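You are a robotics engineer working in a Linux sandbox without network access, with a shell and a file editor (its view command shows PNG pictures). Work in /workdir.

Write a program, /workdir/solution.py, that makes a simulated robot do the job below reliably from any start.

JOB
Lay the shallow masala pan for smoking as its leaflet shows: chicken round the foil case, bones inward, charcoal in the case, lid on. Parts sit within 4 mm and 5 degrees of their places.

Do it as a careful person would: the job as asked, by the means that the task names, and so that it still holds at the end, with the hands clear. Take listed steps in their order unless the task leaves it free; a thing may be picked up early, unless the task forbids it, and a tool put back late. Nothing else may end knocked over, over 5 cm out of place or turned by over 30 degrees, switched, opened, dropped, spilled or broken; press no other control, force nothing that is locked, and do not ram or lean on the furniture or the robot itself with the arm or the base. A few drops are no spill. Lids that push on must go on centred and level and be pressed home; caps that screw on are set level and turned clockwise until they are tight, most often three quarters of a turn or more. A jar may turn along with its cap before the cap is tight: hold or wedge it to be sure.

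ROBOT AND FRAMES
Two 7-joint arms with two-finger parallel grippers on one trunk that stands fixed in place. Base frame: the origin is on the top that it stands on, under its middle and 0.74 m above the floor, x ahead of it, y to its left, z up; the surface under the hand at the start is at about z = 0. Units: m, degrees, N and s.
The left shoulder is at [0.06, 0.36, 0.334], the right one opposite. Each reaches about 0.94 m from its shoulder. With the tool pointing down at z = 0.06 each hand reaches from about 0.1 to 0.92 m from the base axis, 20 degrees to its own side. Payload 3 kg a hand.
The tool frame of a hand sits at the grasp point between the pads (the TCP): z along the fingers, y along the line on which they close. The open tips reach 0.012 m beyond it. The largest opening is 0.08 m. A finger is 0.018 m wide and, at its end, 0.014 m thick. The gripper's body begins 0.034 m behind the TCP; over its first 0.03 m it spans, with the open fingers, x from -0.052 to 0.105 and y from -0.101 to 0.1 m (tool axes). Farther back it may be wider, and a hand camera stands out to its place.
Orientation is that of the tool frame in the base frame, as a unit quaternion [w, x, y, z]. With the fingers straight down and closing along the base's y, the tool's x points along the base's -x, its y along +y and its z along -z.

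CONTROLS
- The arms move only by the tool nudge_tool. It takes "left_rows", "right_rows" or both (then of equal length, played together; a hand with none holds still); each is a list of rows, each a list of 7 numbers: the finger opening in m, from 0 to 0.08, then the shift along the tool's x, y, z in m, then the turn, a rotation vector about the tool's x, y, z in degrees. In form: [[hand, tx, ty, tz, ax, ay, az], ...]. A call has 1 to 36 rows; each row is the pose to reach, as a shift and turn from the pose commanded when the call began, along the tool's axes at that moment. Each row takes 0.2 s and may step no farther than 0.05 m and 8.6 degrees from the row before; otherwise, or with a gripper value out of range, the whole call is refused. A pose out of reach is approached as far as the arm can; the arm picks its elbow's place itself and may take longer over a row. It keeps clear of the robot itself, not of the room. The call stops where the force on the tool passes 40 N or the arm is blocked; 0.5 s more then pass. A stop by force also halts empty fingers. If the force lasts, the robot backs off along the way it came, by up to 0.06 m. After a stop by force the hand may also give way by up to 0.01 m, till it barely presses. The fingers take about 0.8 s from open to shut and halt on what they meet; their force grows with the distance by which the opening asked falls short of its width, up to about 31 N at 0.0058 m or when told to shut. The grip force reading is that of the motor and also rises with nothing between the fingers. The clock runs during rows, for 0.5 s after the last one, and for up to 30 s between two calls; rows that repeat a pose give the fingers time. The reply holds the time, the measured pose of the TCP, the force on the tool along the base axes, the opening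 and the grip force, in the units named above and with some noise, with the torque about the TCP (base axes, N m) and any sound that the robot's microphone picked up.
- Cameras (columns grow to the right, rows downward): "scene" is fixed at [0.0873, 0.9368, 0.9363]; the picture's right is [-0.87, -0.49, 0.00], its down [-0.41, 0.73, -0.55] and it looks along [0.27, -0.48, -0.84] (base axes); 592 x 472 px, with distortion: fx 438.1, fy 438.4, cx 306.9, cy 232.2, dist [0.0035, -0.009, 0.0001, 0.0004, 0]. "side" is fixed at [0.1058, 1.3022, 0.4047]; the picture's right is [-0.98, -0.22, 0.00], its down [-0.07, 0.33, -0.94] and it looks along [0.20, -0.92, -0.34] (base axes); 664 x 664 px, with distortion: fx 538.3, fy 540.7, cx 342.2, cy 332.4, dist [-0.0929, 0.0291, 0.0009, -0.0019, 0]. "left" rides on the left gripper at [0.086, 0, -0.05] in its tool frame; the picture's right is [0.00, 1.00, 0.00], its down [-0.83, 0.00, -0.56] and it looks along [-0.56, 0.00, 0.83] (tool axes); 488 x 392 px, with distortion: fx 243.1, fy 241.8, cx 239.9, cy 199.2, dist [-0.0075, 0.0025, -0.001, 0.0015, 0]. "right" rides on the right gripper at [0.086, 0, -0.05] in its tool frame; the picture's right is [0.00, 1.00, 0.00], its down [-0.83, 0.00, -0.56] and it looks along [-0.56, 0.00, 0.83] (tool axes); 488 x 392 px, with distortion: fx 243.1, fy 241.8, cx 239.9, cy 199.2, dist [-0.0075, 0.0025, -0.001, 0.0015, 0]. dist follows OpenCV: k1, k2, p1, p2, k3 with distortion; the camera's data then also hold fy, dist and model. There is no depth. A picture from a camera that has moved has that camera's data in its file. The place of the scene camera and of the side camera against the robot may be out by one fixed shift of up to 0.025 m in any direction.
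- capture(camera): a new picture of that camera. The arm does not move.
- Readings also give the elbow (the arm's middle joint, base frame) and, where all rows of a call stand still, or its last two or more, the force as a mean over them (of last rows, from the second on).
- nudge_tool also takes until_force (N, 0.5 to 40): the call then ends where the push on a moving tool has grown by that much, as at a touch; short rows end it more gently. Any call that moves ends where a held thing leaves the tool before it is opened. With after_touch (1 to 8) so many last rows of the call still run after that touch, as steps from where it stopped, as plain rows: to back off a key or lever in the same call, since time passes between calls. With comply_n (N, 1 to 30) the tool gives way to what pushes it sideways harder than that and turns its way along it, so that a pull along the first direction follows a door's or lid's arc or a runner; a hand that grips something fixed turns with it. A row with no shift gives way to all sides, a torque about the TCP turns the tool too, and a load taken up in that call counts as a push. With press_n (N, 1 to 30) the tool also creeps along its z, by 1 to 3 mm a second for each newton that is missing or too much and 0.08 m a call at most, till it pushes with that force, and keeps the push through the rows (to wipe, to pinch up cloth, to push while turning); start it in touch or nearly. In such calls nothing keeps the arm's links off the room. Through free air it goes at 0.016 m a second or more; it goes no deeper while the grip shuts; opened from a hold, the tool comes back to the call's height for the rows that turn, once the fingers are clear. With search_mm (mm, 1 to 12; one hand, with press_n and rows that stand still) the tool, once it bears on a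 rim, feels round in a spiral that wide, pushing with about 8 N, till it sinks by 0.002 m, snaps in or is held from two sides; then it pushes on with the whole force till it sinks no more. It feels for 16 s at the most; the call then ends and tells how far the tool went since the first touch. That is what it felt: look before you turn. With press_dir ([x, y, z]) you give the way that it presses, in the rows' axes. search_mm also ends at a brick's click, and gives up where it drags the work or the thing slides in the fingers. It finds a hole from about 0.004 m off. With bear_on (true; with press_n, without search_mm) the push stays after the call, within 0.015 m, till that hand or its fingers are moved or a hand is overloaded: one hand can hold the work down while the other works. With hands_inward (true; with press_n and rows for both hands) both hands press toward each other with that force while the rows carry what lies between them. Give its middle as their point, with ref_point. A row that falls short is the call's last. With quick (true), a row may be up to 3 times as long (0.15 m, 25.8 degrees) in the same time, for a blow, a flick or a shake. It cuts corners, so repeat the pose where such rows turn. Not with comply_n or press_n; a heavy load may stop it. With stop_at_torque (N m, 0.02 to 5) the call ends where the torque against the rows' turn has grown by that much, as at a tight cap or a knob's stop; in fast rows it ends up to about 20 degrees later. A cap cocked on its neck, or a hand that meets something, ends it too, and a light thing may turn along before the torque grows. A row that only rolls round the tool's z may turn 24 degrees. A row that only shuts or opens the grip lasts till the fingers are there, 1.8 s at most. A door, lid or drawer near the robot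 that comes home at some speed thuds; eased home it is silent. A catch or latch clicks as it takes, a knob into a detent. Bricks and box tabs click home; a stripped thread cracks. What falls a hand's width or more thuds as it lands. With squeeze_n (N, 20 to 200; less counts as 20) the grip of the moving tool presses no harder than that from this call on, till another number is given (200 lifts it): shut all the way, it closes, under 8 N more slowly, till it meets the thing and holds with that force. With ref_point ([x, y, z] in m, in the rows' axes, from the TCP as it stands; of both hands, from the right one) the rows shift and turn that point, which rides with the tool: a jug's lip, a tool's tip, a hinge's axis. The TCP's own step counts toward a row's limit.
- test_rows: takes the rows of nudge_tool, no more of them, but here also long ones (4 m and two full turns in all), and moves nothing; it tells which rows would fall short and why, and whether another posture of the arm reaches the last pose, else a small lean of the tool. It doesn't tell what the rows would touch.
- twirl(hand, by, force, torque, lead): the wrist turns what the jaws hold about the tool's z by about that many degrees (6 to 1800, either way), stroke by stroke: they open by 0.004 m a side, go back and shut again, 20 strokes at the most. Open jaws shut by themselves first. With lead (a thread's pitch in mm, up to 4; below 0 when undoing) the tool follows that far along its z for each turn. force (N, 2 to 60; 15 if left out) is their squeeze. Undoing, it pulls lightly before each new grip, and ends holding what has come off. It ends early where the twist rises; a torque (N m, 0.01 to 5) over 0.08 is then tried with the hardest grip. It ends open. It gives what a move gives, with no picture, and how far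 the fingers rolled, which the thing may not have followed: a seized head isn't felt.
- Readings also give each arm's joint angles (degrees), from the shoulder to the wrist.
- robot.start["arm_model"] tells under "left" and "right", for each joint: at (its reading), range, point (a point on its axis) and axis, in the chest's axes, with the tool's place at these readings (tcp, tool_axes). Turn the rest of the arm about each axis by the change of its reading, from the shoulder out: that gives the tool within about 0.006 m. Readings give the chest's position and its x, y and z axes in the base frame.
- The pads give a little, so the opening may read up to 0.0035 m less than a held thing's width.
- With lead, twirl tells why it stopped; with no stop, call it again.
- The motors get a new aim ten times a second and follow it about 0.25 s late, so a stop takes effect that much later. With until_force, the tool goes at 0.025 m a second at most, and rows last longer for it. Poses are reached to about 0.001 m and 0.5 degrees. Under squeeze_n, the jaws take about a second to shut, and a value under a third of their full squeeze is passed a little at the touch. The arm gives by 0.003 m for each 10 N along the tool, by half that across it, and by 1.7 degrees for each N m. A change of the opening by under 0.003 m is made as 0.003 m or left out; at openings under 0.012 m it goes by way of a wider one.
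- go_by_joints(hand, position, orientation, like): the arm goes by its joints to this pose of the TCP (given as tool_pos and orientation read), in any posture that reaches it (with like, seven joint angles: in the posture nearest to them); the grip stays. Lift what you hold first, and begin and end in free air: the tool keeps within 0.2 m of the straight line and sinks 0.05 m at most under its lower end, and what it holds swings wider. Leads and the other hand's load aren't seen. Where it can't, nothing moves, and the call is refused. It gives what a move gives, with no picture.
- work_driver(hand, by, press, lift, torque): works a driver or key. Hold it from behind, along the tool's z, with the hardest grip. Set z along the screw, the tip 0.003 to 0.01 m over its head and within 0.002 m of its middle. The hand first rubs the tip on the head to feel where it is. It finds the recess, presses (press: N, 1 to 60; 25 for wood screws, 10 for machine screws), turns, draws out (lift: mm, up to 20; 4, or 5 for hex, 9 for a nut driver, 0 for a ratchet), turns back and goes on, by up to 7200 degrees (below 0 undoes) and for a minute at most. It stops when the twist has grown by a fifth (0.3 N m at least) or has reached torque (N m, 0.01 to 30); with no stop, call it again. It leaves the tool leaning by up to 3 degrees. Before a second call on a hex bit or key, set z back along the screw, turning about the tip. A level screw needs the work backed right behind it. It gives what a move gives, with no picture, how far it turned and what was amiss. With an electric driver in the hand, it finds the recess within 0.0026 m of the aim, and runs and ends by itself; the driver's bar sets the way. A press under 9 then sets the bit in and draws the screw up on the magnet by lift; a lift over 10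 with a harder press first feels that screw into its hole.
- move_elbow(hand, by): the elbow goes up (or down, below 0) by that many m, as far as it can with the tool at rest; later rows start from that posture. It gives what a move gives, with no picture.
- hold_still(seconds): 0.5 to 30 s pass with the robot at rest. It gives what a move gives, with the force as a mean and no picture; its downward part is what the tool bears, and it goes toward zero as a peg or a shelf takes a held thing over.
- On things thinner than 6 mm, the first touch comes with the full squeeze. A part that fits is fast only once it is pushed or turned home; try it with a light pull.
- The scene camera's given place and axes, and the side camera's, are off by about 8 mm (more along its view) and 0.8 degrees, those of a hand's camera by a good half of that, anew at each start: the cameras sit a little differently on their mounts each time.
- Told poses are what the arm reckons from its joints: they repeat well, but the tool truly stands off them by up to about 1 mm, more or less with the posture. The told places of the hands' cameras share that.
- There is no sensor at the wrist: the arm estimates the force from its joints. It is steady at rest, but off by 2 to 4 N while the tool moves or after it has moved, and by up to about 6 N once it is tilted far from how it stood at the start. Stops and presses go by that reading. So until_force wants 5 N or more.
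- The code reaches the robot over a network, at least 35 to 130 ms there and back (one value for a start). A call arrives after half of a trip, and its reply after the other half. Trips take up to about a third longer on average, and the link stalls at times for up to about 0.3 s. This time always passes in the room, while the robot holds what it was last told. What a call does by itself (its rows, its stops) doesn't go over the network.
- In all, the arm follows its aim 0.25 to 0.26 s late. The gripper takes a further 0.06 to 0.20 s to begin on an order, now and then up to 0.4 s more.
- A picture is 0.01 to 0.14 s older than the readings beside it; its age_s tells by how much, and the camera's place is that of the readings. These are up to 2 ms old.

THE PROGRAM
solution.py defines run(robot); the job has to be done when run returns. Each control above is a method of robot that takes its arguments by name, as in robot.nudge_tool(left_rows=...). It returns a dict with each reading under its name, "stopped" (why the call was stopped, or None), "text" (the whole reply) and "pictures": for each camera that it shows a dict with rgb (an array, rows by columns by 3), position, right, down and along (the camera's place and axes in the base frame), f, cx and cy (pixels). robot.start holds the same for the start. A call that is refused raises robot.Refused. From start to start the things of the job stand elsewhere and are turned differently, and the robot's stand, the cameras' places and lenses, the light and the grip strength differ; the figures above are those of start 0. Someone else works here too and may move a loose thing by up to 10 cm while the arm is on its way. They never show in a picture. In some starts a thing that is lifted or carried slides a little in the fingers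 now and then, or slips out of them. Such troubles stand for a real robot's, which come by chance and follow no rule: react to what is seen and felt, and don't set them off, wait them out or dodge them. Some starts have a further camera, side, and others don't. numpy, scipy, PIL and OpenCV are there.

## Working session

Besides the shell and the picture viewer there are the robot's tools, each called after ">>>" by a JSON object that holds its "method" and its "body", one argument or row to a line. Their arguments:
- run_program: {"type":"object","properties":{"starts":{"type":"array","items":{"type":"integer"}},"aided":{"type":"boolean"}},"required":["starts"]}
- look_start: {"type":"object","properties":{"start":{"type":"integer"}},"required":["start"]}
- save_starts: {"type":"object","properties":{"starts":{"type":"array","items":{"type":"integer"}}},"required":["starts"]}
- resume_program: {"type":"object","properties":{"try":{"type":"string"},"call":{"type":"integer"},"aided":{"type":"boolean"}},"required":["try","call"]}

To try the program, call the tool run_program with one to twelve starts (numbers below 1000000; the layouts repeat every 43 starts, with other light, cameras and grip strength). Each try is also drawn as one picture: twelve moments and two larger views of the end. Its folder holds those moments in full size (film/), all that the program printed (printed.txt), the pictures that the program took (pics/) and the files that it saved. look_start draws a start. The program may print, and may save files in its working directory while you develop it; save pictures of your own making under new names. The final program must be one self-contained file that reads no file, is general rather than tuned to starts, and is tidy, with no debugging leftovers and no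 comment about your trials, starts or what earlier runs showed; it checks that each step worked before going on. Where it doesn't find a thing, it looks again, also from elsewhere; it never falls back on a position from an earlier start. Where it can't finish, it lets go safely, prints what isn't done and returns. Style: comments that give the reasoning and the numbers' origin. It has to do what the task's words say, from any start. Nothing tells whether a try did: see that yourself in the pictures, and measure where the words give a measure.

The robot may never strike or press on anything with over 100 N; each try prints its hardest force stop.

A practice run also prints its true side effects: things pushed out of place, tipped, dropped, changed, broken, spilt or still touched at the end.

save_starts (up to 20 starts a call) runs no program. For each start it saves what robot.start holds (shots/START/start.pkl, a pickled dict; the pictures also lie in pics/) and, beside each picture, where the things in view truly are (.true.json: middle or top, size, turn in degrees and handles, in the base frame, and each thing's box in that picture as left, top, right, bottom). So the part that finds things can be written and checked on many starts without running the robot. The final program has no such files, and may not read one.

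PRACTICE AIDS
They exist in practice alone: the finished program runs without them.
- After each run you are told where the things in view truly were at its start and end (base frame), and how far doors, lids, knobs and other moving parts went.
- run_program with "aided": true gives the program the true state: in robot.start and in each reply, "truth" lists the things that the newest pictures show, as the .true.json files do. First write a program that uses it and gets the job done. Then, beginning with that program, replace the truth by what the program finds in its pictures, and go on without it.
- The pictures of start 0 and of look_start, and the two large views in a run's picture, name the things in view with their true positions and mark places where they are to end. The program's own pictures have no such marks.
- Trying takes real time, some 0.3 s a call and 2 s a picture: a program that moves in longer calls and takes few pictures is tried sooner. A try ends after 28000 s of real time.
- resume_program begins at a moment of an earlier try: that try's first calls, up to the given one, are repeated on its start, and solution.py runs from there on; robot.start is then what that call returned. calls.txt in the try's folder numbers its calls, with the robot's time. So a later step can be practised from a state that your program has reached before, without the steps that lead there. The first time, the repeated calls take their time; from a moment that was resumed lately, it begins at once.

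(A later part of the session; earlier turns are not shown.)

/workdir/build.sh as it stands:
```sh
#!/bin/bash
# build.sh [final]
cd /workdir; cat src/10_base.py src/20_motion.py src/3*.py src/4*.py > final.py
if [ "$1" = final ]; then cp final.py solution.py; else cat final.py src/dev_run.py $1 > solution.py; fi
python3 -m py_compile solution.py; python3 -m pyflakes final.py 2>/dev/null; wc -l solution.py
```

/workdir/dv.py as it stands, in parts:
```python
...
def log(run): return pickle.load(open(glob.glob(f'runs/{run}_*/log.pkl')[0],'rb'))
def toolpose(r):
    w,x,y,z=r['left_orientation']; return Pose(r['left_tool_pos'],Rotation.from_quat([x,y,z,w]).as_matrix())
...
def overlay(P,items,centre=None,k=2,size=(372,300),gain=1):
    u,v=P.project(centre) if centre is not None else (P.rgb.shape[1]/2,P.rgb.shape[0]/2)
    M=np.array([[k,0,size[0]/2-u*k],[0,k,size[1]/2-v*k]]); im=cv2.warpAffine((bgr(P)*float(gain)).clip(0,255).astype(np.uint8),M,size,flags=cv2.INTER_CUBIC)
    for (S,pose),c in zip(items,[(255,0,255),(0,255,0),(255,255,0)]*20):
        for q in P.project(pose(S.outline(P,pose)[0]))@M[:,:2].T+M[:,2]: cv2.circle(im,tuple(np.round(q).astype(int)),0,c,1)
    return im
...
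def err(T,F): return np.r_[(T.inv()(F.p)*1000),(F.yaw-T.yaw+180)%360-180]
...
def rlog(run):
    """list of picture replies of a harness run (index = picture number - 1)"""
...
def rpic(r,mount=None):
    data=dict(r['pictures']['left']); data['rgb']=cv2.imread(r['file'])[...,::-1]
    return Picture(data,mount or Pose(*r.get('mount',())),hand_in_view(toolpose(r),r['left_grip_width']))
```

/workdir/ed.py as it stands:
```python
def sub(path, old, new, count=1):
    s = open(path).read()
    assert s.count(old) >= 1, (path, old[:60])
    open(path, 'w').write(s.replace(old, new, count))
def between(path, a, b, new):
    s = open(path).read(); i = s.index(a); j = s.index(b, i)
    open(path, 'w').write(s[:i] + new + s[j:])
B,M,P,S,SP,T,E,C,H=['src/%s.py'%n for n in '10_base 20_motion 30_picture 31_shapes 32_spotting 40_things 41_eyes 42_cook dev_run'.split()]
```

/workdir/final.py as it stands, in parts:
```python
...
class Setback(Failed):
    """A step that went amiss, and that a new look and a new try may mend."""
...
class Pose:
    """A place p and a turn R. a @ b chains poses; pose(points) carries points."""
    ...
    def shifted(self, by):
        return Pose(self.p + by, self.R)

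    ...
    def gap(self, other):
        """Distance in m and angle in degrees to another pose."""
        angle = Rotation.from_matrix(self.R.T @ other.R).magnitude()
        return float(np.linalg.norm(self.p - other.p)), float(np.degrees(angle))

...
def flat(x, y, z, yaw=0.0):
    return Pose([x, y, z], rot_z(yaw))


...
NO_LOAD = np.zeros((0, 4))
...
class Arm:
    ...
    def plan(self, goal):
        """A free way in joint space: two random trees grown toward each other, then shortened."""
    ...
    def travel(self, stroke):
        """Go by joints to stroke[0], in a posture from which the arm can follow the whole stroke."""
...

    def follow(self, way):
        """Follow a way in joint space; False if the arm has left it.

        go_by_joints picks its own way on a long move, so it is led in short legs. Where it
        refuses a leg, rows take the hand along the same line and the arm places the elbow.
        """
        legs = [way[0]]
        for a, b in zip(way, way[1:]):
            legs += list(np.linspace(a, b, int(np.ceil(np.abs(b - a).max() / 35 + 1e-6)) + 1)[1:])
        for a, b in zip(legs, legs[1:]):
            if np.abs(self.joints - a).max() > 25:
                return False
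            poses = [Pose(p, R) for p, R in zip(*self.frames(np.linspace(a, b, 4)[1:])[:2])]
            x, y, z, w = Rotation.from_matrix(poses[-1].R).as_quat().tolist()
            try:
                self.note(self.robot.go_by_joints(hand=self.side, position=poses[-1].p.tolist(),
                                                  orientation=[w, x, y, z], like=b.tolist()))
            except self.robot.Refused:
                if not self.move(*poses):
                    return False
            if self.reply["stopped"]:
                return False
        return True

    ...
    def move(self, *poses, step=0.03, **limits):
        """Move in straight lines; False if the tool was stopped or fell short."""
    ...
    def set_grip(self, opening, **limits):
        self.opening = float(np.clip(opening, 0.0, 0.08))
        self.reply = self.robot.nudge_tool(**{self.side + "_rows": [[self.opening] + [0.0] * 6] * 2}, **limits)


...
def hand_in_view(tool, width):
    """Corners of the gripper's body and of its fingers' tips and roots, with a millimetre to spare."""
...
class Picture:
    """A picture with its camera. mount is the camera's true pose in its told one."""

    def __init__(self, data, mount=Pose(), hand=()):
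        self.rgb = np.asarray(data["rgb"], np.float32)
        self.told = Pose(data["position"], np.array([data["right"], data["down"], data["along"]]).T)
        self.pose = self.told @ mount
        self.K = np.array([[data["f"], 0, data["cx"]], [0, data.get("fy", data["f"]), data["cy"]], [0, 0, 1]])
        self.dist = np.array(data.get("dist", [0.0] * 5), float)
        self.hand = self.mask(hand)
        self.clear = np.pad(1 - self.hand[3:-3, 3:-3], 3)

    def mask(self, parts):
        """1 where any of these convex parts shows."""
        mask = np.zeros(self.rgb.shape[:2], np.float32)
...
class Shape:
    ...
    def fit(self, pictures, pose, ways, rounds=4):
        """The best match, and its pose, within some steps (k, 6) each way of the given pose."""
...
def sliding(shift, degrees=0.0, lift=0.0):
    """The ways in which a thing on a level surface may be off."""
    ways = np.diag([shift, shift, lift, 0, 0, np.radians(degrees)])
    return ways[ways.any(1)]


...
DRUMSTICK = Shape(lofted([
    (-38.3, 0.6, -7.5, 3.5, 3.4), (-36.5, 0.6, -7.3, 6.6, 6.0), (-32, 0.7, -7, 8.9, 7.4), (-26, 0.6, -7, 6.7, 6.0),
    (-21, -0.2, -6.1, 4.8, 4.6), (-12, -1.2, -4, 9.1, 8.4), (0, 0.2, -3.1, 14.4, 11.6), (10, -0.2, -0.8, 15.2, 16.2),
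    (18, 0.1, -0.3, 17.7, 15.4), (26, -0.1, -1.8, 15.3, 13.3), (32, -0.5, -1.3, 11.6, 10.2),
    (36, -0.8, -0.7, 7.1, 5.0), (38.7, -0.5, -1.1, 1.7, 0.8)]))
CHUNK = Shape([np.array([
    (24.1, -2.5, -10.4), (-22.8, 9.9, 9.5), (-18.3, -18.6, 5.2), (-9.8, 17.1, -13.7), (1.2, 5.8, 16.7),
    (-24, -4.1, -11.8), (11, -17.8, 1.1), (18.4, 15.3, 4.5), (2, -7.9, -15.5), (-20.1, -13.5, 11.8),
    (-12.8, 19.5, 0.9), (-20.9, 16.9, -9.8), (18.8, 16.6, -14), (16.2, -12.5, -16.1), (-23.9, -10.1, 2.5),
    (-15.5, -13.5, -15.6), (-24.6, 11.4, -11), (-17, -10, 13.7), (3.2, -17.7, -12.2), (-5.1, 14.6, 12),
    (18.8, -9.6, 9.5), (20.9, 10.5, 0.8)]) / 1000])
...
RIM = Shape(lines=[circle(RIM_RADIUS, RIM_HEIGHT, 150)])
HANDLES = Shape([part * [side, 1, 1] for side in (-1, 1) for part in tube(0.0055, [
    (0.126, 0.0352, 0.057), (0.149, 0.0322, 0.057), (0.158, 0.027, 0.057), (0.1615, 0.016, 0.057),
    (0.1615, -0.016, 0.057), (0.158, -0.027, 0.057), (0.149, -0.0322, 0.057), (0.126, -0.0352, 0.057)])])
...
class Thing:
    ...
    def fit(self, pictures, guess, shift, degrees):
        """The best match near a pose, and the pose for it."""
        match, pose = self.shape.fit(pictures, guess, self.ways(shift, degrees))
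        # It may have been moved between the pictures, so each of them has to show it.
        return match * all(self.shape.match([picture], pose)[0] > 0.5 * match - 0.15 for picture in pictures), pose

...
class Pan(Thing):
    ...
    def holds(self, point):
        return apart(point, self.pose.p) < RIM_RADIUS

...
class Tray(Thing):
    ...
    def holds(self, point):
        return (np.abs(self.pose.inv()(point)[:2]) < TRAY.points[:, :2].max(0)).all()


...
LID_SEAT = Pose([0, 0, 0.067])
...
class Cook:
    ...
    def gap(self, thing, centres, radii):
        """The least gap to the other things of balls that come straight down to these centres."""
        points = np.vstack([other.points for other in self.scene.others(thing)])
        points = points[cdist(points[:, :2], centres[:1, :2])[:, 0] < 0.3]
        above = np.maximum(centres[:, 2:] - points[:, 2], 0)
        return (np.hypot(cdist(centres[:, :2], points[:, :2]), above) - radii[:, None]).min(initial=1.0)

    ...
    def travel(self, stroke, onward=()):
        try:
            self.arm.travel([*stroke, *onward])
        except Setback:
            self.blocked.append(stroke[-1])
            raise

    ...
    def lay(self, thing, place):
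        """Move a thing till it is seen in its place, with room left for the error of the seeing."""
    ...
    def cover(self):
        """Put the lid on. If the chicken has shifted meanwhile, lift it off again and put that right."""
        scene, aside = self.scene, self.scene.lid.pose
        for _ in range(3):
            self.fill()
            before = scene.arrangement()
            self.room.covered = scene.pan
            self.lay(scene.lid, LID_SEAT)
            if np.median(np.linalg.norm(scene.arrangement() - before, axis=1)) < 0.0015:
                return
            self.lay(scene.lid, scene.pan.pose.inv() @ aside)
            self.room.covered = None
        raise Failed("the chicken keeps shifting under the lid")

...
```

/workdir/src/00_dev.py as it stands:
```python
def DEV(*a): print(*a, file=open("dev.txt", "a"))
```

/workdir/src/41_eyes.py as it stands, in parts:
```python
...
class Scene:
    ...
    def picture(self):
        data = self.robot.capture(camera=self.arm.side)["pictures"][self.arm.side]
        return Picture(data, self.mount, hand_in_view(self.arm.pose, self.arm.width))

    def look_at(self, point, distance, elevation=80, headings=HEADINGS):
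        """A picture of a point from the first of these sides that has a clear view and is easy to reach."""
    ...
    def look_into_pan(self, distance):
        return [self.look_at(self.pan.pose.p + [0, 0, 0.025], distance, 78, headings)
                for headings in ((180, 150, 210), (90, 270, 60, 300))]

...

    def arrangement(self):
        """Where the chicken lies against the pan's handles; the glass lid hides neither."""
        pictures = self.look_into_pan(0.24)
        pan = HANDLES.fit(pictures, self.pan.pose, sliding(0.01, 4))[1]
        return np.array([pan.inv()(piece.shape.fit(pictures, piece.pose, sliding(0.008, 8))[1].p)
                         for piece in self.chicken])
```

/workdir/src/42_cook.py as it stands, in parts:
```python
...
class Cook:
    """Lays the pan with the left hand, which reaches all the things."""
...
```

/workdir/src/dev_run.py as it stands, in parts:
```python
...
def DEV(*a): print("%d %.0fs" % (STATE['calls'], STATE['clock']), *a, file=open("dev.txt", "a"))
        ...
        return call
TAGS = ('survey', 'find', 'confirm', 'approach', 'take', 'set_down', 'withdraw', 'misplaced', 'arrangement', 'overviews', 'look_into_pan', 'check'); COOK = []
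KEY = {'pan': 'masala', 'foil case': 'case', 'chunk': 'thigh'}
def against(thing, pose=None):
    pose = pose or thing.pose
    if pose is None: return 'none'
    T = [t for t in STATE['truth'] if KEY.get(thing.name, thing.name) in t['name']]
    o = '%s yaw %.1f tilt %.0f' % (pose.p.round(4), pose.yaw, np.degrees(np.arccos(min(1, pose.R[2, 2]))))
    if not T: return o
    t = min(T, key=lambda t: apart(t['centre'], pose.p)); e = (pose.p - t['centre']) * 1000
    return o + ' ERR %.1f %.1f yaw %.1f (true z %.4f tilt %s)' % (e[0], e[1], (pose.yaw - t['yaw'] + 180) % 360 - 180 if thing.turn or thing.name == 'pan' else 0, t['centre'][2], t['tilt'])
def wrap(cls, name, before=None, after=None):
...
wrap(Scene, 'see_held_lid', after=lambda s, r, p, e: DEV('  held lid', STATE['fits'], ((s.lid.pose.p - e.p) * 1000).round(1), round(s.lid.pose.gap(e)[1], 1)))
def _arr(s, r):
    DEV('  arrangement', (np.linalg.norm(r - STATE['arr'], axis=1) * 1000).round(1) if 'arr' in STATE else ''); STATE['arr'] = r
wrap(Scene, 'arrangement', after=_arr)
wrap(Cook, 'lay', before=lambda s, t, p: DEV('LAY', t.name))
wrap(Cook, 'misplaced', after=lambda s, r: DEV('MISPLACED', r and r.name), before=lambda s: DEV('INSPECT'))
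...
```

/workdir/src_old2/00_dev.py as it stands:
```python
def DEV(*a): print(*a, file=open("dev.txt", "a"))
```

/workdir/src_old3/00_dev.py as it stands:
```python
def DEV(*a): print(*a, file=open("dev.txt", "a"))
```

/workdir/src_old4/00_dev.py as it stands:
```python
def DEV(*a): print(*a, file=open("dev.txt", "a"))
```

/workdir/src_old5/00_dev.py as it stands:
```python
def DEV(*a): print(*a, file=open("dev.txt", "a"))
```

```bash
cd /workdir && sed -n 41,60p dv.py | cut -c1-220; cat > d20.py <<'E'
exec(open('dv.py').read())
import re,os
out=[]
for d in sorted(glob.glob('runs/05[34]_*')):
    run=d[5:]; L=rlog(run); raw=pickle.load(open(d+'/log.pkl','rb'))
    idx=[i for i,(w,_) in enumerate(raw) if w.startswith('arrangement')]
    for k in range(0,len(idx)-3,4):
        A=[rpic(L[i]) for i in idx[k:k+2]]; B=[rpic(L[i]) for i in idx[k+2:k+4]]
        T=raw[idx[k]][1]['truth']; p=[t for t in T if 'masala' in t['name']][0]; pan=flat(*p['centre'][:2],0,(p['yaw']+90)%180-90)
        pcs=[(DRUMSTICK if 'drum' in t['name'] else CHUNK, flat(*t['centre'][:2],0.0235 if 'drum' in t['name'] else 0.0241,t['yaw'])) for t in T if 'marinated' in t['name']]
        fa=[s.fit(A,q,sliding(0.008,8)) for s,q in pcs]; fb=[s.fit(B,q,sliding(0.008,8)) for s,q in pcs]
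        ha=HANDLES.fit(A,pan,sliding(0.01,4)); hb=HANDLES.fit(B,pan,sliding(0.01,4)); hb2=HANDLES.fit(B,ha[1],sliding(0.0006,0.3),2)
        e=np.array([np.linalg.norm(a[1].p-b[1].p) for a,b in zip(fa,fb)])*1000
        ratio=[s.fit(B,a[1],sliding(0.001,1),2)[0]/b[0] for (s,q),a,b in zip(pcs,fa,fb)]
        print(run[4:],'world med %.1f max %.1f'%(np.median(e),e.max()),'ratio min %.2f'%min(ratio),'match %.2f'%min(b[0] for b in fb),'| handles %.2f %.2f moved %.1f %.1f ratio %.2f'%(ha[0],hb[0],1000*ha[1].gap(hb[1])[0],ha[1].gap(hb[1])[1],hb2[0]/hb[0]))
E
python3 d20.py
```

```text
    if len(fs)!=len(L): print('pictures',len(fs),'log',len(L))
    for (tag,r),f in zip(L,fs): r['file']=f; r['tag']=tag; out.append(r)
    return [None]+out
def rpic(r,mount=None):
    data=dict(r['pictures']['left']); data['rgb']=cv2.imread(r['file'])[...,::-1]
    return Picture(data,mount or Pose(*r.get('mount',())),hand_in_view(toolpose(r),r['left_grip_width']))
start1041 world med 1.0 max 8.1 ratio min 0.75 match 0.37 | handles 0.94 1.19 moved 0.1 0.1 ratio 1.00
start1044 world med 1.3 max 2.3 ratio min 0.95 match 0.25 | handles 0.91 1.05 moved 0.2 0.1 ratio 1.00
start1046 world med 0.7 max 1.7 ratio min 0.98 match 0.51 | handles 1.02 1.12 moved 0.3 0.1 ratio 1.01
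start1047 world med 1.1 max 3.9 ratio min 0.94 match 0.46 | handles 0.90 1.15 moved 0.8 0.1 ratio 1.00
start1048 world med 1.5 max 1.9 ratio min 0.98 match 0.47 | handles 1.12 1.15 moved 0.7 0.2 ratio 1.00
start1049 world med 1.0 max 2.6 ratio min 0.96 match 0.50 | handles 1.16 1.14 moved 0.8 0.1 ratio 1.00
start1050 world med 0.8 max 2.0 ratio min 0.92 match 0.52 | handles 0.83 1.09 moved 1.3 0.2 ratio 0.99
start1051 world med 1.0 max 2.4 ratio min 0.96 match 0.27 | handles 1.00 1.06 moved 1.5 0.2 ratio 0.98
start1052 world med 0.9 max 4.7 ratio min 0.98 match 0.45 | handles 1.28 1.16 moved 0.4 0.0 ratio 1.00
start1053 world med 1.3 max 2.6 ratio min 0.92 match 0.38 | handles 1.09 1.08 moved 0.4 0.2 ratio 1.00
start1054 world med 0.7 max 3.3 ratio min 0.89 match 0.37 | handles 1.30 1.12 moved 0.2 0.0 ratio 1.00
start1064 world med 0.8 max 1.6 ratio min 0.94 match 0.31 | handles 1.21 1.18 moved 1.0 0.0 ratio 1.00
start1055 world med 0.6 max 2.7 ratio min 0.97 match 0.51 | handles 1.10 1.14 moved 0.5 0.1 ratio 1.00
start1056 world med 1.1 max 3.1 ratio min 0.96 match 0.40 | handles 1.06 1.14 moved 1.1 0.3 ratio 1.00
start1057 world med 1.0 max 1.8 ratio min 0.99 match 0.45 | handles 0.93 1.18 moved 1.9 0.1 ratio 0.96
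start1058 world med 0.9 max 2.3 ratio min 0.99 match 0.47 | handles 1.08 1.08 moved 1.1 0.2 ratio 1.01
start1059 world med 1.9 max 3.1 ratio min 0.85 match 0.44 | handles 1.17 1.16 moved 4.0 0.0 ratio 0.76
start1059 world med 2.5 max 3.5 ratio min 0.85 match 0.47 | handles 1.19 1.13 moved 4.1 0.0 ratio 0.79
start1059 world med 1.2 max 3.2 ratio min 0.66 match 0.50 | handles 1.20 1.13 moved 0.5 0.1 ratio 1.00
start1060 world med 1.1 max 1.9 ratio min 0.98 match 0.44 | handles 0.98 1.17 moved 1.3 0.3 ratio 0.99
start1062 world med 0.9 max 2.5 ratio min 0.93 match 0.45 | handles 1.01 1.12 moved 1.1 0.5 ratio 0.98
start1063 world med 0.7 max 1.9 ratio min 0.89 match 0.56 | handles 1.17 1.16 moved 1.6 0.0 ratio 1.01
start1065 world med 0.6 max 1.9 ratio min 0.99 match 0.39 | handles 1.09 1.10 moved 0.1 0.0 ratio 1.00
start1066 world med 1.1 max 2.4 ratio min 0.96 match 0.43 | handles 1.11 1.13 moved 2.0 0.2 ratio 0.98
start1067 world med 0.7 max 2.7 ratio min 0.84 match 0.34 | handles 0.99 1.07 moved 0.8 0.1 ratio 1.00
start1068 world med 1.8 max 10.2 ratio min 0.07 match 0.44 | handles 1.15 1.15 moved 2.0 0.3 ratio 0.97
start1068 world med 0.7 max 2.7 ratio min 0.97 match 0.44 | handles 1.04 1.15 moved 1.0 0.1 ratio 1.00
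```

```bash
cd /workdir && cat > d21.py <<'E'
exec(open('dv.py').read())
for run in ('054_start1059','054_start1066','054_start1057'):
    L=rlog(run); A=[r for r in L[1:] if r['tag'].startswith('arrangement')][:4]
    for r in A: print(run,r['left_tool_pos'],round(toolpose(r).yaw),np.round(r['left_joint angles']))
    if '59' in run:
        p=[t for t in A[0]['truth'] if 'masala' in t['name']][0]; pan=flat(*p['centre'][:2],0,(p['yaw']+90)%180-90)
        Ps=[rpic(r) for r in A]
        for P in Ps:
            m,q=HANDLES.fit([P],pan,sliding(0.01,4)); m2,q2=RIM.fit([P],pan,sliding(0.004)); print(round(m,2),err(pan,q).round(1),round(m2,2),err(pan,q2).round(1))
        cv2.imwrite('v/a.png',np.vstack([np.hstack([overlay(P,[(HANDLES,pan)],k=1.05,size=(512,400),gain=1.3) for P in Ps[i:i+2]]) for i in (0,2)]))
E
python3 d21.py
```

```text
054_start1059 [0.3268, 0.45, 0.1811] -180 [ 101.   44. -110.  159.   34.   69.  -45.]
054_start1059 [0.3144, 0.4607, 0.1815] -90 [  87.   55. -114.  164.   62.   84.   12.]
054_start1059 [0.3252, 0.4496, 0.181] -180 [ 44. -38. -63. 159. -39.  71.  16.]
054_start1059 [0.3141, 0.4612, 0.182] -90 [ 24. -57. -72. 168. -40.  59.  89.]
1.17 [ 3.3  0.1  0.  -0.5] 2.17 [2.4 0.5 0.  0. ]
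1.27 [ 3.2  2.3  0.  -0.6] 2.22 [3.1 1.1 0.  0. ]
1.24 [-0.7  0.1  0.  -0.5] 1.02 [-4.1  3.8  0.   0. ]
1.05 [ 1.1  1.4  0.  -0.7] 0.85 [-4.4 -2.6  0.   0. ]
054_start1066 [0.3553, 0.4497, 0.1811] -180 [ 45. -28. -62. 155. -31.  66.  11.]
054_start1066 [0.344, 0.461, 0.1813] -90 [ 33. -54. -75. 164. -39.  56.  91.]
054_start1066 [0.3551, 0.4498, 0.182] -180 [ 61. -55. -77. 152. -51.  84.  28.]
054_start1066 [0.344, 0.4607, 0.1806] -90 [ 33. -54. -75. 164. -39.  56.  91.]
054_start1057 [0.3368, 0.4497, 0.1817] 180 [ 43. -33. -62. 158. -34.  68.  13.]
054_start1057 [0.3265, 0.4606, 0.1806] -90 [ 28. -56. -73. 167. -40.  57.  90.]
054_start1057 [0.3368, 0.4502, 0.1813] 180 [ 57. -55. -75. 155. -50.  84.  27.]
054_start1057 [0.3261, 0.461, 0.1809] -90 [ 28. -55. -73. 167. -40.  58.  90.]
```

View /workdir/v/a.png

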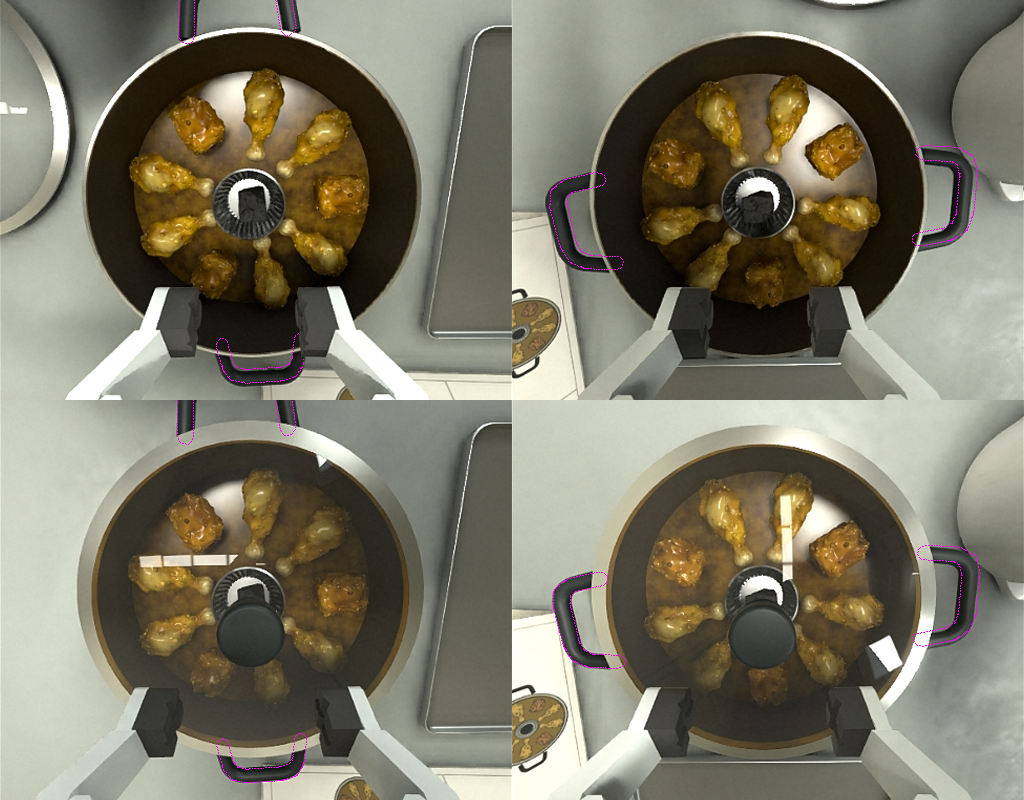

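```bash
cd /workdir && cat > d22.py <<'E'
import pickle,glob,re,numpy as np
from scipy.spatial.transform import Rotation
rows=[]
for d in sorted(glob.glob('runs/05[234]_*')):
    L={x['call']:x for w,x in pickle.load(open(d+'/log.pkl','rb'))}; txt=open(d+'/dev.txt').read().replace('np.float64','')
    for m in re.finditer(r'TAKE drumstick[^\n]*lean (\d+)[^\n]*\n((?:(?!.*(?:TAKE|!!)).*\n)*?)(\d+) \d+s +LAID drumstick.*TRUE.*yaw (\S+)',txt):
        calls=[int(c) for c in re.findall(r'^(\d+) \d+s +picture',m[2],re.M)]
        if len(calls)!=5: continue
        def rel(c):
            x=L[c]; w,a,b,z=x['left_orientation']; R=Rotation.from_quat([a,b,z,w]).as_matrix(); p=np.array(x['left_tool_pos'])
            t=min((t for t in x['truth'] if 'drum' in t['name']),key=lambda t:np.linalg.norm(p[:2]-t['centre'][:2])+(abs(p[2]-t['centre'][2]) if c==calls[2] else 0))
            return (t['yaw']-np.degrees(np.arctan2(R[1,0],R[0,0]))+180)%360-180,t['tilt'],t['centre'][2]-p[2]
        w=re.findall(r'nudge .*\] \[.*\] \[.*\] (0.0[23]\d*)',m[2])
        rows.append((d[-4:],int(m[1]),float(m[4]),rel(calls[1])[0],*rel(calls[2]),rel(calls[3])[0],float(w[1]) if len(w)>1 else 0))
for name,sel in(('outliers',[r for r in rows if r[2]>=3]),('normal',[r for r in rows if abs(r[2])<1][:6])):
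    print(name,len(rows))
    for r in sel: print(r[0],'lean',r[1],'end',r[2],'before %.1f held %.1f tilt %d dz %.4f after %.1f width %.4f'%r[3:])
E
python3 d22.py
```

```text
outliers 199
1064 lean 35 end 3.0 before 0.2 held 3.0 tilt 2 dz -0.0011 after 2.9 width 0.0285
1064 lean 42 end 3.0 before 0.6 held 2.6 tilt 1 dz -0.0026 after 2.9 width 0.0293
1044 lean 35 end 3.0 before 0.2 held -1.3 tilt 0 dz -0.0013 after 2.7 width 0.0288
1047 lean 35 end 3.0 before 0.5 held 2.7 tilt 2 dz -0.0019 after 2.7 width 0.0281
1050 lean 42 end 3.0 before -0.2 held 3.2 tilt 1 dz -0.0007 after 3.1 width 0.0293
1051 lean 35 end 3.0 before -0.2 held 0.3 tilt 0 dz -0.0023 after 3.1 width 0.0283
1064 lean 35 end 3.0 before 0.6 held 2.4 tilt 1 dz -0.0010 after 2.5 width 0.0276
1055 lean 42 end 4.0 before -0.0 held 5.0 tilt 18 dz -0.0067 after 4.1 width 0.0292
1068 lean 42 end 4.0 before 0.3 held 7.9 tilt 21 dz -0.0091 after 3.9 width 0.0292
normal 199
1039 lean 42 end 0.0 before -0.6 held 0.4 tilt 0 dz -0.0023 after 0.3 width 0.0289
1039 lean 35 end 0.0 before 1.0 held 0.1 tilt 0 dz -0.0025 after 0.5 width 0.0286
1040 lean 42 end 0.0 before -0.1 held 0.1 tilt 0 dz -0.0022 after 0.1 width 0.0289
1040 lean 35 end 0.0 before -0.3 held -0.2 tilt 0 dz -0.0024 after 0.1 width 0.0283
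1040 lean 42 end 0.0 before -0.2 held -0.0 tilt 0 dz -0.0021 after 0.1 width 0.0293
1040 lean 35 end 0.0 before -0.0 held -0.1 tilt 0 dz -0.0024 after 0.1 width 0.0283
```

```bash
cd /workdir && cat > p8.py <<'E'
from ed import *
sub(P,'''    """A picture with its camera. mount is the camera's true pose in its told one."""

    def __init__(self, data, mount=Pose(), hand=()):
        self.rgb = np.asarray(data["rgb"], np.float32)
''','''    """A picture with its camera. mount is the camera's true pose in its told one."""

    def __init__(self, data, mount, hand, stance=None):
        self.rgb = np.asarray(data["rgb"], np.float32)
        self.stance = stance        # the tool's pose and the joint angles
''')
sub(E,'return Picture(data, self.mount, hand_in_view(self.arm.pose, self.arm.width))',
      'return Picture(data, self.mount, hand_in_view(self.arm.pose, self.arm.width), (self.arm.pose, self.arm.joints))')
s=open(E).read(); i=s.index('    def arrangement(self):')
open(E,'w').write(s[:i]+'''    def has_shifted(self, before):
        """Whether the pan's handles or the chicken have moved since these pictures; the glass lid hides neither."""
        after = []
        for picture in before:
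            self.arm.revisit(*picture.stance)
            after.append(self.picture())
        moves, kept = [], []
        for shape, pose in [(HANDLES, self.pan.pose)] + [(piece.shape, piece.pose) for piece in self.chicken]:
            pose = shape.fit(before, pose, sliding(0.004, 4))[1]
            match, now = shape.fit(after, pose, sliding(0.008, 8))
            moves.append(np.linalg.norm(now(shape.points) - pose(shape.points), axis=1).mean())
            kept.append(shape.fit(after, pose, sliding(0.001, 1))[0] / max(match, 0.1))
        DEV('  shifted?', np.round(1000 * np.array(moves), 1), np.round(kept, 2))
        # Through the glass one piece may fit some mm off, but hardly better than where it was.
        return moves[0] > 0.002 or np.median(moves) > 0.0015 or min(kept) < 0.55
''')
sub(M,'''    def follow(self, way):''','''    def revisit(self, pose, joints):
        """Go back to a pose in the same posture, where the arm errs as it did; another may differ by 3 mm."""
        way = self.plan(joints)
        if not (way and self.follow(way) and self.move(pose)):
            self.travel([pose])

    def follow(self, way):''')
sub(C,'''            before = scene.arrangement()
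            self.room.covered = scene.pan
            self.lay(scene.lid, LID_SEAT)
            if np.median(np.linalg.norm(scene.arrangement() - before, axis=1)) < 0.0015:
                return''','''            self.room.covered = scene.pan
            before = scene.look_into_pan(0.24)
            self.lay(scene.lid, LID_SEAT)
            if not scene.has_shifted(before):
                return''')
between(H,'def _arr(s, r):',"wrap(Cook, 'lay'",'')
sub(H,"'arrangement',","'has_shifted',")
sub(H,"np.arccos(min(1, pose.R[2, 2]))","np.arccos(np.clip(pose.R[2, 2], -1, 1))")
E
python3 p8.py && ./build.sh; grep -n "look_into_pan(" src/4*.py
```

```text
1774 solution.py
src/41_eyes.py:101:    def look_into_pan(self, distance):
src/42_cook.py:377:        pictures = self.scene.look_into_pan(0.24)
src/42_cook.py:379:            pictures = self.scene.look_into_pan(0.24)
src/42_cook.py:409:            before = scene.look_into_pan(0.24)
```

```bash
cd /workdir && sed -i 's/look_into_pan(0.24)/look_into_pan()/' src/42_cook.py && python3 - <<'E'
from ed import *
sub(E,'''    def look_into_pan(self, distance):
        return [self.look_at(self.pan.pose.p + [0, 0, 0.025], distance, 78, headings)''','''    def look_into_pan(self):
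        """Two pictures from as near as shows the whole rim."""
        return [self.look_at(self.pan.pose.p + [0, 0, 0.025], 0.24, 78, headings)''')
E
cat > x8.py <<'E'

# test of the recovery: the harness opens the fingers shortly before a thing is down
DROPPED = set(); RND = np.random.default_rng()
_lower = Cook.lower
def _lower2(s, tool):
    t = s.held
    if t is not None and (id(t), s.scene.pan.holds(tool.p)) not in DROPPED and RND.random() < (0.35 if t.name == 'drumstick' else 0.6):
        DROPPED.add((id(t), s.scene.pan.holds(tool.p))); h = RND.uniform(0.012, 0.032); arm = s.arm
        arm.move(tool.shifted([0, 0, h]), step=0.005); DEV(' !! DROP', t.name, round(h, 3))
        arm.set_grip(arm.width + 0.008); arm.opening = 0
        arm.load = NO_LOAD; raise Setback("it has slipped out of the fingers")
    return _lower(s, tool)
Cook.lower = _lower2
def _rec(s, t, e): pass
_recover = Cook.recover
def _recover2(s, t, e):
    import io, contextlib
    with contextlib.redirect_stdout(io.StringIO()): _recover(s, t, e)
Cook.recover = _recover2
E
./build.sh x8.py
```

```text
1794 solution.py
```

>>> {"method": "run_program", "body": {
  "starts": [1055,1056,1057,1059,1060,1062],
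  "aided": true
}}

```text
start 1055: the program ran to its end; ended at 1108 s after 899 calls; force stops 0; side effects: none; picture: runs/055_start1055/film.png
truly, at the start (base frame, m): shallow masala pan middle [0.345, 0.45, 0.038], turned 0.0 degrees; marinated drumstick middle [0.208, 0.781, 0.019], turned -5.0 degrees; marinated drumstick middle [0.207, 0.713, 0.019], turned -5.0 degrees; marinated thigh chunk middle [0.205, 0.645, 0.02], turned -5.0 degrees; marinated drumstick middle [0.306, 0.78, 0.019], turned -1.0 degrees; marinated drumstick middle [0.305, 0.712, 0.019], turned -1.0 degrees; marinated thigh chunk middle [0.303, 0.644, 0.02], turned -1.0 degrees; marinated drumstick middle [0.404, 0.778, 0.019], turned 3.0 degrees; marinated drumstick middle [0.403, 0.71, 0.019], turned 3.0 degrees; marinated thigh chunk middle [0.401, 0.642, 0.02], turned 3.0 degrees; pleated foil case middle [0.589, 0.132, 0.015], turned 79.0 degrees; charcoal chunk middle [0.586, 0.289, 0.012], turned 119.0 degrees; domed pan lid middle [0.308, 0.161, 0.029], turned 177.0 degrees; green tikka cube middle [0.446, -0.055, 0.026], turned -83.0 degrees; steel chicken tray middle [0.303, 0.71, 0.006], turned -91.0 degrees; green tikka cube middle [0.446, -0.125, 0.026], turned -97.0 degrees
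truly, at the end (base frame, m): shallow masala pan middle [0.343, 0.45, 0.038], turned 0.0 degrees; marinated drumstick middle [0.419, 0.463, 0.023], turned 9.0 degrees; marinated drumstick middle [0.395, 0.507, 0.023], turned 49.0 degrees; marinated thigh chunk middle [0.343, 0.535, 0.024], turned 92.0 degrees; marinated drumstick middle [0.295, 0.508, 0.023], turned 130.0 degrees; marinated drumstick middle [0.268, 0.464, 0.023], turned 172.0 degrees; marinated thigh chunk middle [0.415, 0.408, 0.024], turned -29.0 degrees; marinated drumstick middle [0.319, 0.379, 0.023], turned -110.0 degrees; marinated drumstick middle [0.371, 0.379, 0.023], turned -70.0 degrees; marinated thigh chunk middle [0.272, 0.408, 0.024], turned -150.0 degrees; pleated foil case middle [0.344, 0.45, 0.023], turned 124.0 degrees; charcoal chunk middle [0.346, 0.451, 0.028], turned 1.0 degrees; domed pan lid middle [0.343, 0.45, 0.096], turned -127.0 degrees; onion chunk middle [0.245, -0.195, 0.021], turned -97.0 degrees; paneer cube middle [0.312, -0.195, 0.022], turned -83.0 degrees; onion chunk middle [0.245, -0.125, 0.021], turned -83.0 degrees
truly, parts that move: light switch rocker turns from -7 (shut) to 7 (open) degrees: 7 at the start, 7 to 7 on the way, 7 at the end
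Stopped: the lid is nowhere to be seen. Not done: lid.

start 1056: the program ran to its end; ended at 908 s after 724 calls; force stops 0; side effects: none; picture: runs/055_start1056/film.png
truly, at the start (base frame, m): shallow masala pan middle [0.317, 0.457, 0.038], turned 1.0 degrees; marinated drumstick middle [0.162, 0.815, 0.019], turned -2.0 degrees; marinated drumstick middle [0.164, 0.747, 0.019], turned -2.0 degrees; marinated thigh chunk middle [0.165, 0.679, 0.02], turned -2.0 degrees; marinated drumstick middle [0.26, 0.818, 0.019], turned 2.0 degrees; marinated drumstick middle [0.262, 0.75, 0.019], turned 2.0 degrees; marinated thigh chunk middle [0.263, 0.682, 0.02], turned 2.0 degrees; marinated drumstick middle [0.358, 0.821, 0.019], turned 6.0 degrees; marinated drumstick middle [0.36, 0.753, 0.019], turned 6.0 degrees; marinated thigh chunk middle [0.361, 0.685, 0.02], turned 6.0 degrees; pleated foil case middle [0.586, 0.281, 0.015], turned -19.0 degrees; charcoal chunk middle [0.506, 0.187, 0.012], turned -175.0 degrees; domed pan lid middle [0.301, 0.161, 0.029], turned -177.0 degrees; green tikka cube middle [0.446, -0.055, 0.026], turned -83.0 degrees; orange tikka cube middle [0.379, -0.055, 0.026], turned -97.0 degrees; green tikka cube middle [0.446, -0.125, 0.026], turned -97.0 degrees
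truly, at the end (base frame, m): shallow masala pan middle [0.317, 0.457, 0.038], turned 1.0 degrees; marinated drumstick middle [0.392, 0.471, 0.023], turned 11.0 degrees; marinated drumstick middle [0.365, 0.517, 0.023], turned 51.0 degrees; marinated thigh chunk middle [0.246, 0.414, 0.024], turned -149.0 degrees; marinated drumstick middle [0.268, 0.515, 0.023], turned 132.0 degrees; marinated drumstick middle [0.243, 0.469, 0.023], turned 172.0 degrees; marinated thigh chunk middle [0.315, 0.541, 0.024], turned 91.0 degrees; marinated drumstick middle [0.293, 0.386, 0.023], turned -108.0 degrees; marinated drumstick middle [0.344, 0.386, 0.023], turned -68.0 degrees; marinated thigh chunk middle [0.39, 0.416, 0.024], turned -30.0 degrees; pleated foil case middle [0.317, 0.458, 0.023], turned 27.0 degrees; charcoal chunk middle [0.317, 0.459, 0.028], turned 1.0 degrees; domed pan lid middle [0.316, 0.457, 0.096], turned -117.0 degrees; steel chicken tray middle [0.26, 0.748, 0.006], turned -88.0 degrees; smoking leaflet middle [0.609, 0.622, 0.133], turned -89.0 degrees; three-armed handle middle [0.337, -0.66, 0.016], turned -90.0 degrees

start 1057: the program ran to its end; ended at 807 s after 689 calls; force stops 0; side effects: none; picture: runs/055_start1057/film.png
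truly, at the start (base frame, m): shallow masala pan middle [0.326, 0.449, 0.038], turned 0.0 degrees; marinated drumstick middle [0.246, 0.839, 0.019], turned -5.0 degrees; marinated drumstick middle [0.244, 0.771, 0.019], turned -5.0 degrees; marinated thigh chunk middle [0.242, 0.703, 0.02], turned -5.0 degrees; marinated drumstick middle [0.344, 0.836, 0.019], turned -1.0 degrees; marinated drumstick middle [0.342, 0.768, 0.019], turned -1.0 degrees; marinated thigh chunk middle [0.34, 0.7, 0.02], turned -1.0 degrees; marinated drumstick middle [0.442, 0.834, 0.019], turned 3.0 degrees; marinated drumstick middle [0.44, 0.766, 0.019], turned 3.0 degrees; marinated thigh chunk middle [0.438, 0.698, 0.02], turned 3.0 degrees; pleated foil case middle [0.573, 0.322, 0.015], turned 122.0 degrees; charcoal chunk middle [0.459, 0.124, 0.012], turned -84.0 degrees; domed pan lid middle [0.287, 0.174, 0.029], turned -91.0 degrees; green tikka cube middle [0.446, -0.055, 0.026], turned -83.0 degrees; orange tikka cube middle [0.379, -0.055, 0.026], turned -97.0 degrees; green tikka cube middle [0.446, -0.125, 0.026], turned -97.0 degrees
truly, at the end (base frame, m): shallow masala pan middle [0.326, 0.449, 0.038], turned 0.0 degrees; marinated drumstick middle [0.402, 0.462, 0.023], turned 10.0 degrees; marinated drumstick middle [0.375, 0.508, 0.023], turned 50.0 degrees; marinated thigh chunk middle [0.327, 0.533, 0.024], turned 90.0 degrees; marinated drumstick middle [0.277, 0.508, 0.023], turned 129.0 degrees; marinated drumstick middle [0.252, 0.463, 0.023], turned 171.0 degrees; marinated thigh chunk middle [0.254, 0.407, 0.024], turned -149.0 degrees; marinated drumstick middle [0.301, 0.378, 0.023], turned -110.0 degrees; marinated drumstick middle [0.353, 0.378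, 0.023], turned -69.0 degrees; marinated thigh chunk middle [0.4, 0.407, 0.024], turned -29.0 degrees; pleated foil case middle [0.328, 0.449, 0.023], turned 167.0 degrees; charcoal chunk middle [0.326, 0.45, 0.028], turned 1.0 degrees; domed pan lid middle [0.326, 0.45, 0.096], turned -34.0 degrees; steel chicken tray middle [0.341, 0.767, 0.006], turned -91.0 degrees; smoking leaflet middle [0.622, 0.669, 0.133], turned -93.0 degrees; three-armed handle middle [0.337, -0.66, 0.016], turned -90.0 degrees
truly, parts that move: light switch rocker turns from -7 (shut) to 7 (open) degrees: 7 at the start, 7 to 7 on the way, 7 at the end

start 1059: the program ran to its end; ended at 1095 s after 866 calls; force stops 0; side effects: none; picture: runs/055_start1059/film.png
truly, at the start (base frame, m): shallow masala pan middle [0.314, 0.45, 0.038], turned 4.0 degrees; marinated drumstick middle [0.221, 0.823, 0.019], turned -4.0 degrees; marinated drumstick middle [0.221, 0.755, 0.019], turned -4.0 degrees; marinated thigh chunk middle [0.221, 0.687, 0.02], turned -4.0 degrees; marinated drumstick middle [0.319, 0.824, 0.019], turned 0.0 degrees; marinated drumstick middle [0.319, 0.756, 0.019], turned 0.0 degrees; marinated thigh chunk middle [0.319, 0.688, 0.02], turned 0.0 degrees; marinated drumstick middle [0.417, 0.824, 0.019], turned 4.0 degrees; marinated drumstick middle [0.417, 0.756, 0.019], turned 4.0 degrees; marinated thigh chunk middle [0.417, 0.688, 0.02], turned 4.0 degrees; pleated foil case middle [0.488, 0.245, 0.015], turned 129.0 degrees; charcoal chunk middle [0.645, 0.299, 0.012], turned -148.0 degrees; domed pan lid middle [0.234, 0.156, 0.029], turned -85.0 degrees; green tikka cube middle [0.446, -0.055, 0.026], turned -83.0 degrees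; smoking leaflet middle [0.622, 0.67, 0.133], turned -92.0 degrees; green tikka cube middle [0.446, -0.125, 0.026], turned -97.0 degrees
truly, at the end (base frame, m): shallow masala pan middle [0.314, 0.45, 0.038], turned 4.0 degrees; marinated drumstick middle [0.388, 0.467, 0.023], turned 14.0 degrees; marinated drumstick middle [0.36, 0.51, 0.023], turned 54.0 degrees; marinated thigh chunk middle [0.391, 0.411, 0.024], turned -26.0 degrees; marinated drumstick middle [0.263, 0.505, 0.023], turned 135.0 degrees; marinated drumstick middle [0.24, 0.457, 0.023], turned 174.0 degrees; marinated thigh chunk middle [0.308, 0.533, 0.024], turned 93.0 degrees; marinated drumstick middle [0.292, 0.378, 0.023], turned -105.0 degrees; marinated drumstick middle [0.344, 0.381, 0.023], turned -65.0 degrees; marinated thigh chunk middle [0.244, 0.403, 0.024], turned -146.0 degrees; pleated foil case middle [0.315, 0.449, 0.023], turned 133.0 degrees; charcoal chunk middle [0.315, 0.451, 0.028], turned 5.0 degrees; domed pan lid middle [0.314, 0.45, 0.096], turned -16.0 degrees; steel chicken tray middle [0.318, 0.754, 0.006], turned -90.0 degrees; smoking leaflet middle [0.622, 0.67, 0.133], turned -92.0 degrees; three-armed handle middle [0.337, -0.66, 0.016], turned -90.0 degrees
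truly, parts that move: light switch rocker turns from -7 (shut) to 7 (open) degrees: 7 at the start, 7 to 7 on the way, 7 at the end

start 1060: the program ran to its end; ended at 959 s after 788 calls; force stops 0; side effects: none; picture: runs/055_start1060/film.png
truly, at the start (base frame, m): shallow masala pan middle [0.326, 0.464, 0.038], turned -1.0 degrees; marinated drumstick middle [0.26, 0.791, 0.019], turned -2.0 degrees; marinated drumstick middle [0.262, 0.723, 0.019], turned -2.0 degrees; marinated thigh chunk middle [0.263, 0.655, 0.02], turned -2.0 degrees; marinated drumstick middle [0.358, 0.794, 0.019], turned 2.0 degrees; marinated drumstick middle [0.36, 0.726, 0.019], turned 2.0 degrees; marinated thigh chunk middle [0.361, 0.658, 0.02], turned 2.0 degrees; marinated drumstick middle [0.456, 0.797, 0.019], turned 6.0 degrees; marinated drumstick middle [0.458, 0.729, 0.019], turned 6.0 degrees; marinated thigh chunk middle [0.459, 0.661, 0.02], turned 6.0 degrees; pleated foil case middle [0.655, 0.25, 0.015], turned 56.0 degrees; charcoal chunk middle [0.47, 0.296, 0.012], turned 128.0 degrees; domed pan lid middle [0.249, 0.14, 0.029], turned -6.0 degrees; green tikka cube middle [0.446, -0.055, 0.026], turned -83.0 degrees; green tikka cube middle [0.446, -0.125, 0.026], turned -97.0 degrees; orange tikka cube middle [0.378, -0.055, 0.026], turned -97.0 degrees
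truly, at the end (base frame, m): shallow masala pan middle [0.326, 0.464, 0.038], turned -1.0 degrees; marinated drumstick middle [0.4, 0.474, 0.023], turned 8.0 degrees; marinated drumstick middle [0.3, 0.392, 0.023], turned -111.0 degrees; marinated thigh chunk middle [0.328, 0.548, 0.024], turned 88.0 degrees; marinated drumstick middle [0.279, 0.522, 0.023], turned 128.0 degrees; marinated drumstick middle [0.252, 0.479, 0.023], turned 169.0 degrees; marinated thigh chunk middle [0.396, 0.419, 0.024], turned -32.0 degrees; marinated drumstick middle [0.376, 0.52, 0.023], turned 48.0 degrees; marinated drumstick middle [0.35, 0.393, 0.023], turned -71.0 degrees; marinated thigh chunk middle [0.251, 0.422, 0.024], turned -152.0 degrees; pleated foil case middle [0.326, 0.464, 0.023], turned -171.0 degrees; domed pan lid middle [0.326, 0.464, 0.096], turned 65.0 degrees; steel chicken tray middle [0.359, 0.724, 0.006], turned -88.0 degrees; smoking leaflet middle [0.629, 0.65, 0.133], turned -90.0 degrees; three-armed handle middle [0.337, -0.66, 0.016], turned -90.0 degrees; chilli cup middle [0.245, -0.84, 0.021], turned -90.0 degrees
truly, parts that move: light switch rocker turns from -7 (shut) to 7 (open) degrees: 7 at the start, 7 to 7 on the way, 7 at the end

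start 1062: the program ran to its end; ended at 1047 s after 821 calls; force stops 0; side effects: none; picture: runs/055_start1062/film.png
truly, at the start (base frame, m): shallow masala pan middle [0.329, 0.434, 0.038], turned 8.0 degrees; marinated drumstick middle [0.264, 0.822, 0.019], turned -5.0 degrees; marinated drumstick middle [0.262, 0.754, 0.019], turned -5.0 degrees; marinated thigh chunk middle [0.26, 0.686, 0.02], turned -5.0 degrees; marinated drumstick middle [0.362, 0.82, 0.019], turned -1.0 degrees; marinated drumstick middle [0.36, 0.752, 0.019], turned -1.0 degrees; marinated thigh chunk middle [0.358, 0.684, 0.02], turned -1.0 degrees; marinated drumstick middle [0.46, 0.817, 0.019], turned 3.0 degrees; marinated drumstick middle [0.458, 0.749, 0.019], turned 3.0 degrees; marinated thigh chunk middle [0.456, 0.681, 0.02], turned 3.0 degrees; pleated foil case middle [0.625, 0.24, 0.015], turned 1.0 degrees; charcoal chunk middle [0.447, 0.093, 0.012], turned -64.0 degrees; domed pan lid middle [0.268, 0.143, 0.029], turned -89.0 degrees; green tikka cube middle [0.446, -0.055, 0.026], turned -83.0 degrees; orange tikka cube middle [0.378, -0.055, 0.026], turned -97.0 degrees; green tikka cube middle [0.446, -0.125, 0.026], turned -97.0 degrees
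truly, at the end (base frame, m): shallow masala pan middle [0.329, 0.434, 0.038], turned 8.0 degrees; marinated drumstick middle [0.401, 0.457, 0.023], turned 17.0 degrees; marinated drumstick middle [0.37, 0.499, 0.023], turned 58.0 degrees; marinated thigh chunk middle [0.407, 0.401, 0.024], turned -21.0 degrees; marinated drumstick middle [0.273, 0.486, 0.023], turned 138.0 degrees; marinated drumstick middle [0.252, 0.438, 0.023], turned 179.0 degrees; marinated thigh chunk middle [0.317, 0.516, 0.024], turned 98.0 degrees; marinated drumstick middle [0.312, 0.36, 0.023], turned -102.0 degrees; marinated drumstick middle [0.363, 0.367, 0.023], turned -62.0 degrees; marinated thigh chunk middle [0.262, 0.384, 0.024], turned -143.0 degrees; pleated foil case middle [0.33, 0.434, 0.023], turned 144.0 degrees; charcoal chunk middle [0.328, 0.435, 0.028], turned 8.0 degrees; domed pan lid middle [0.329, 0.435, 0.096], turned -28.0 degrees; steel chicken tray middle [0.359, 0.75, 0.006], turned -91.0 degrees; smoking leaflet middle [0.629, 0.65, 0.133], turned -90.0 degrees; three-armed handle middle [0.337, -0.66, 0.016], turned -90.0 degrees
truly, parts that move: light switch rocker turns from -7 (shut) to 7 (open) degrees: 7 at the start, 7 to 7 on the way, 7 at the end
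```

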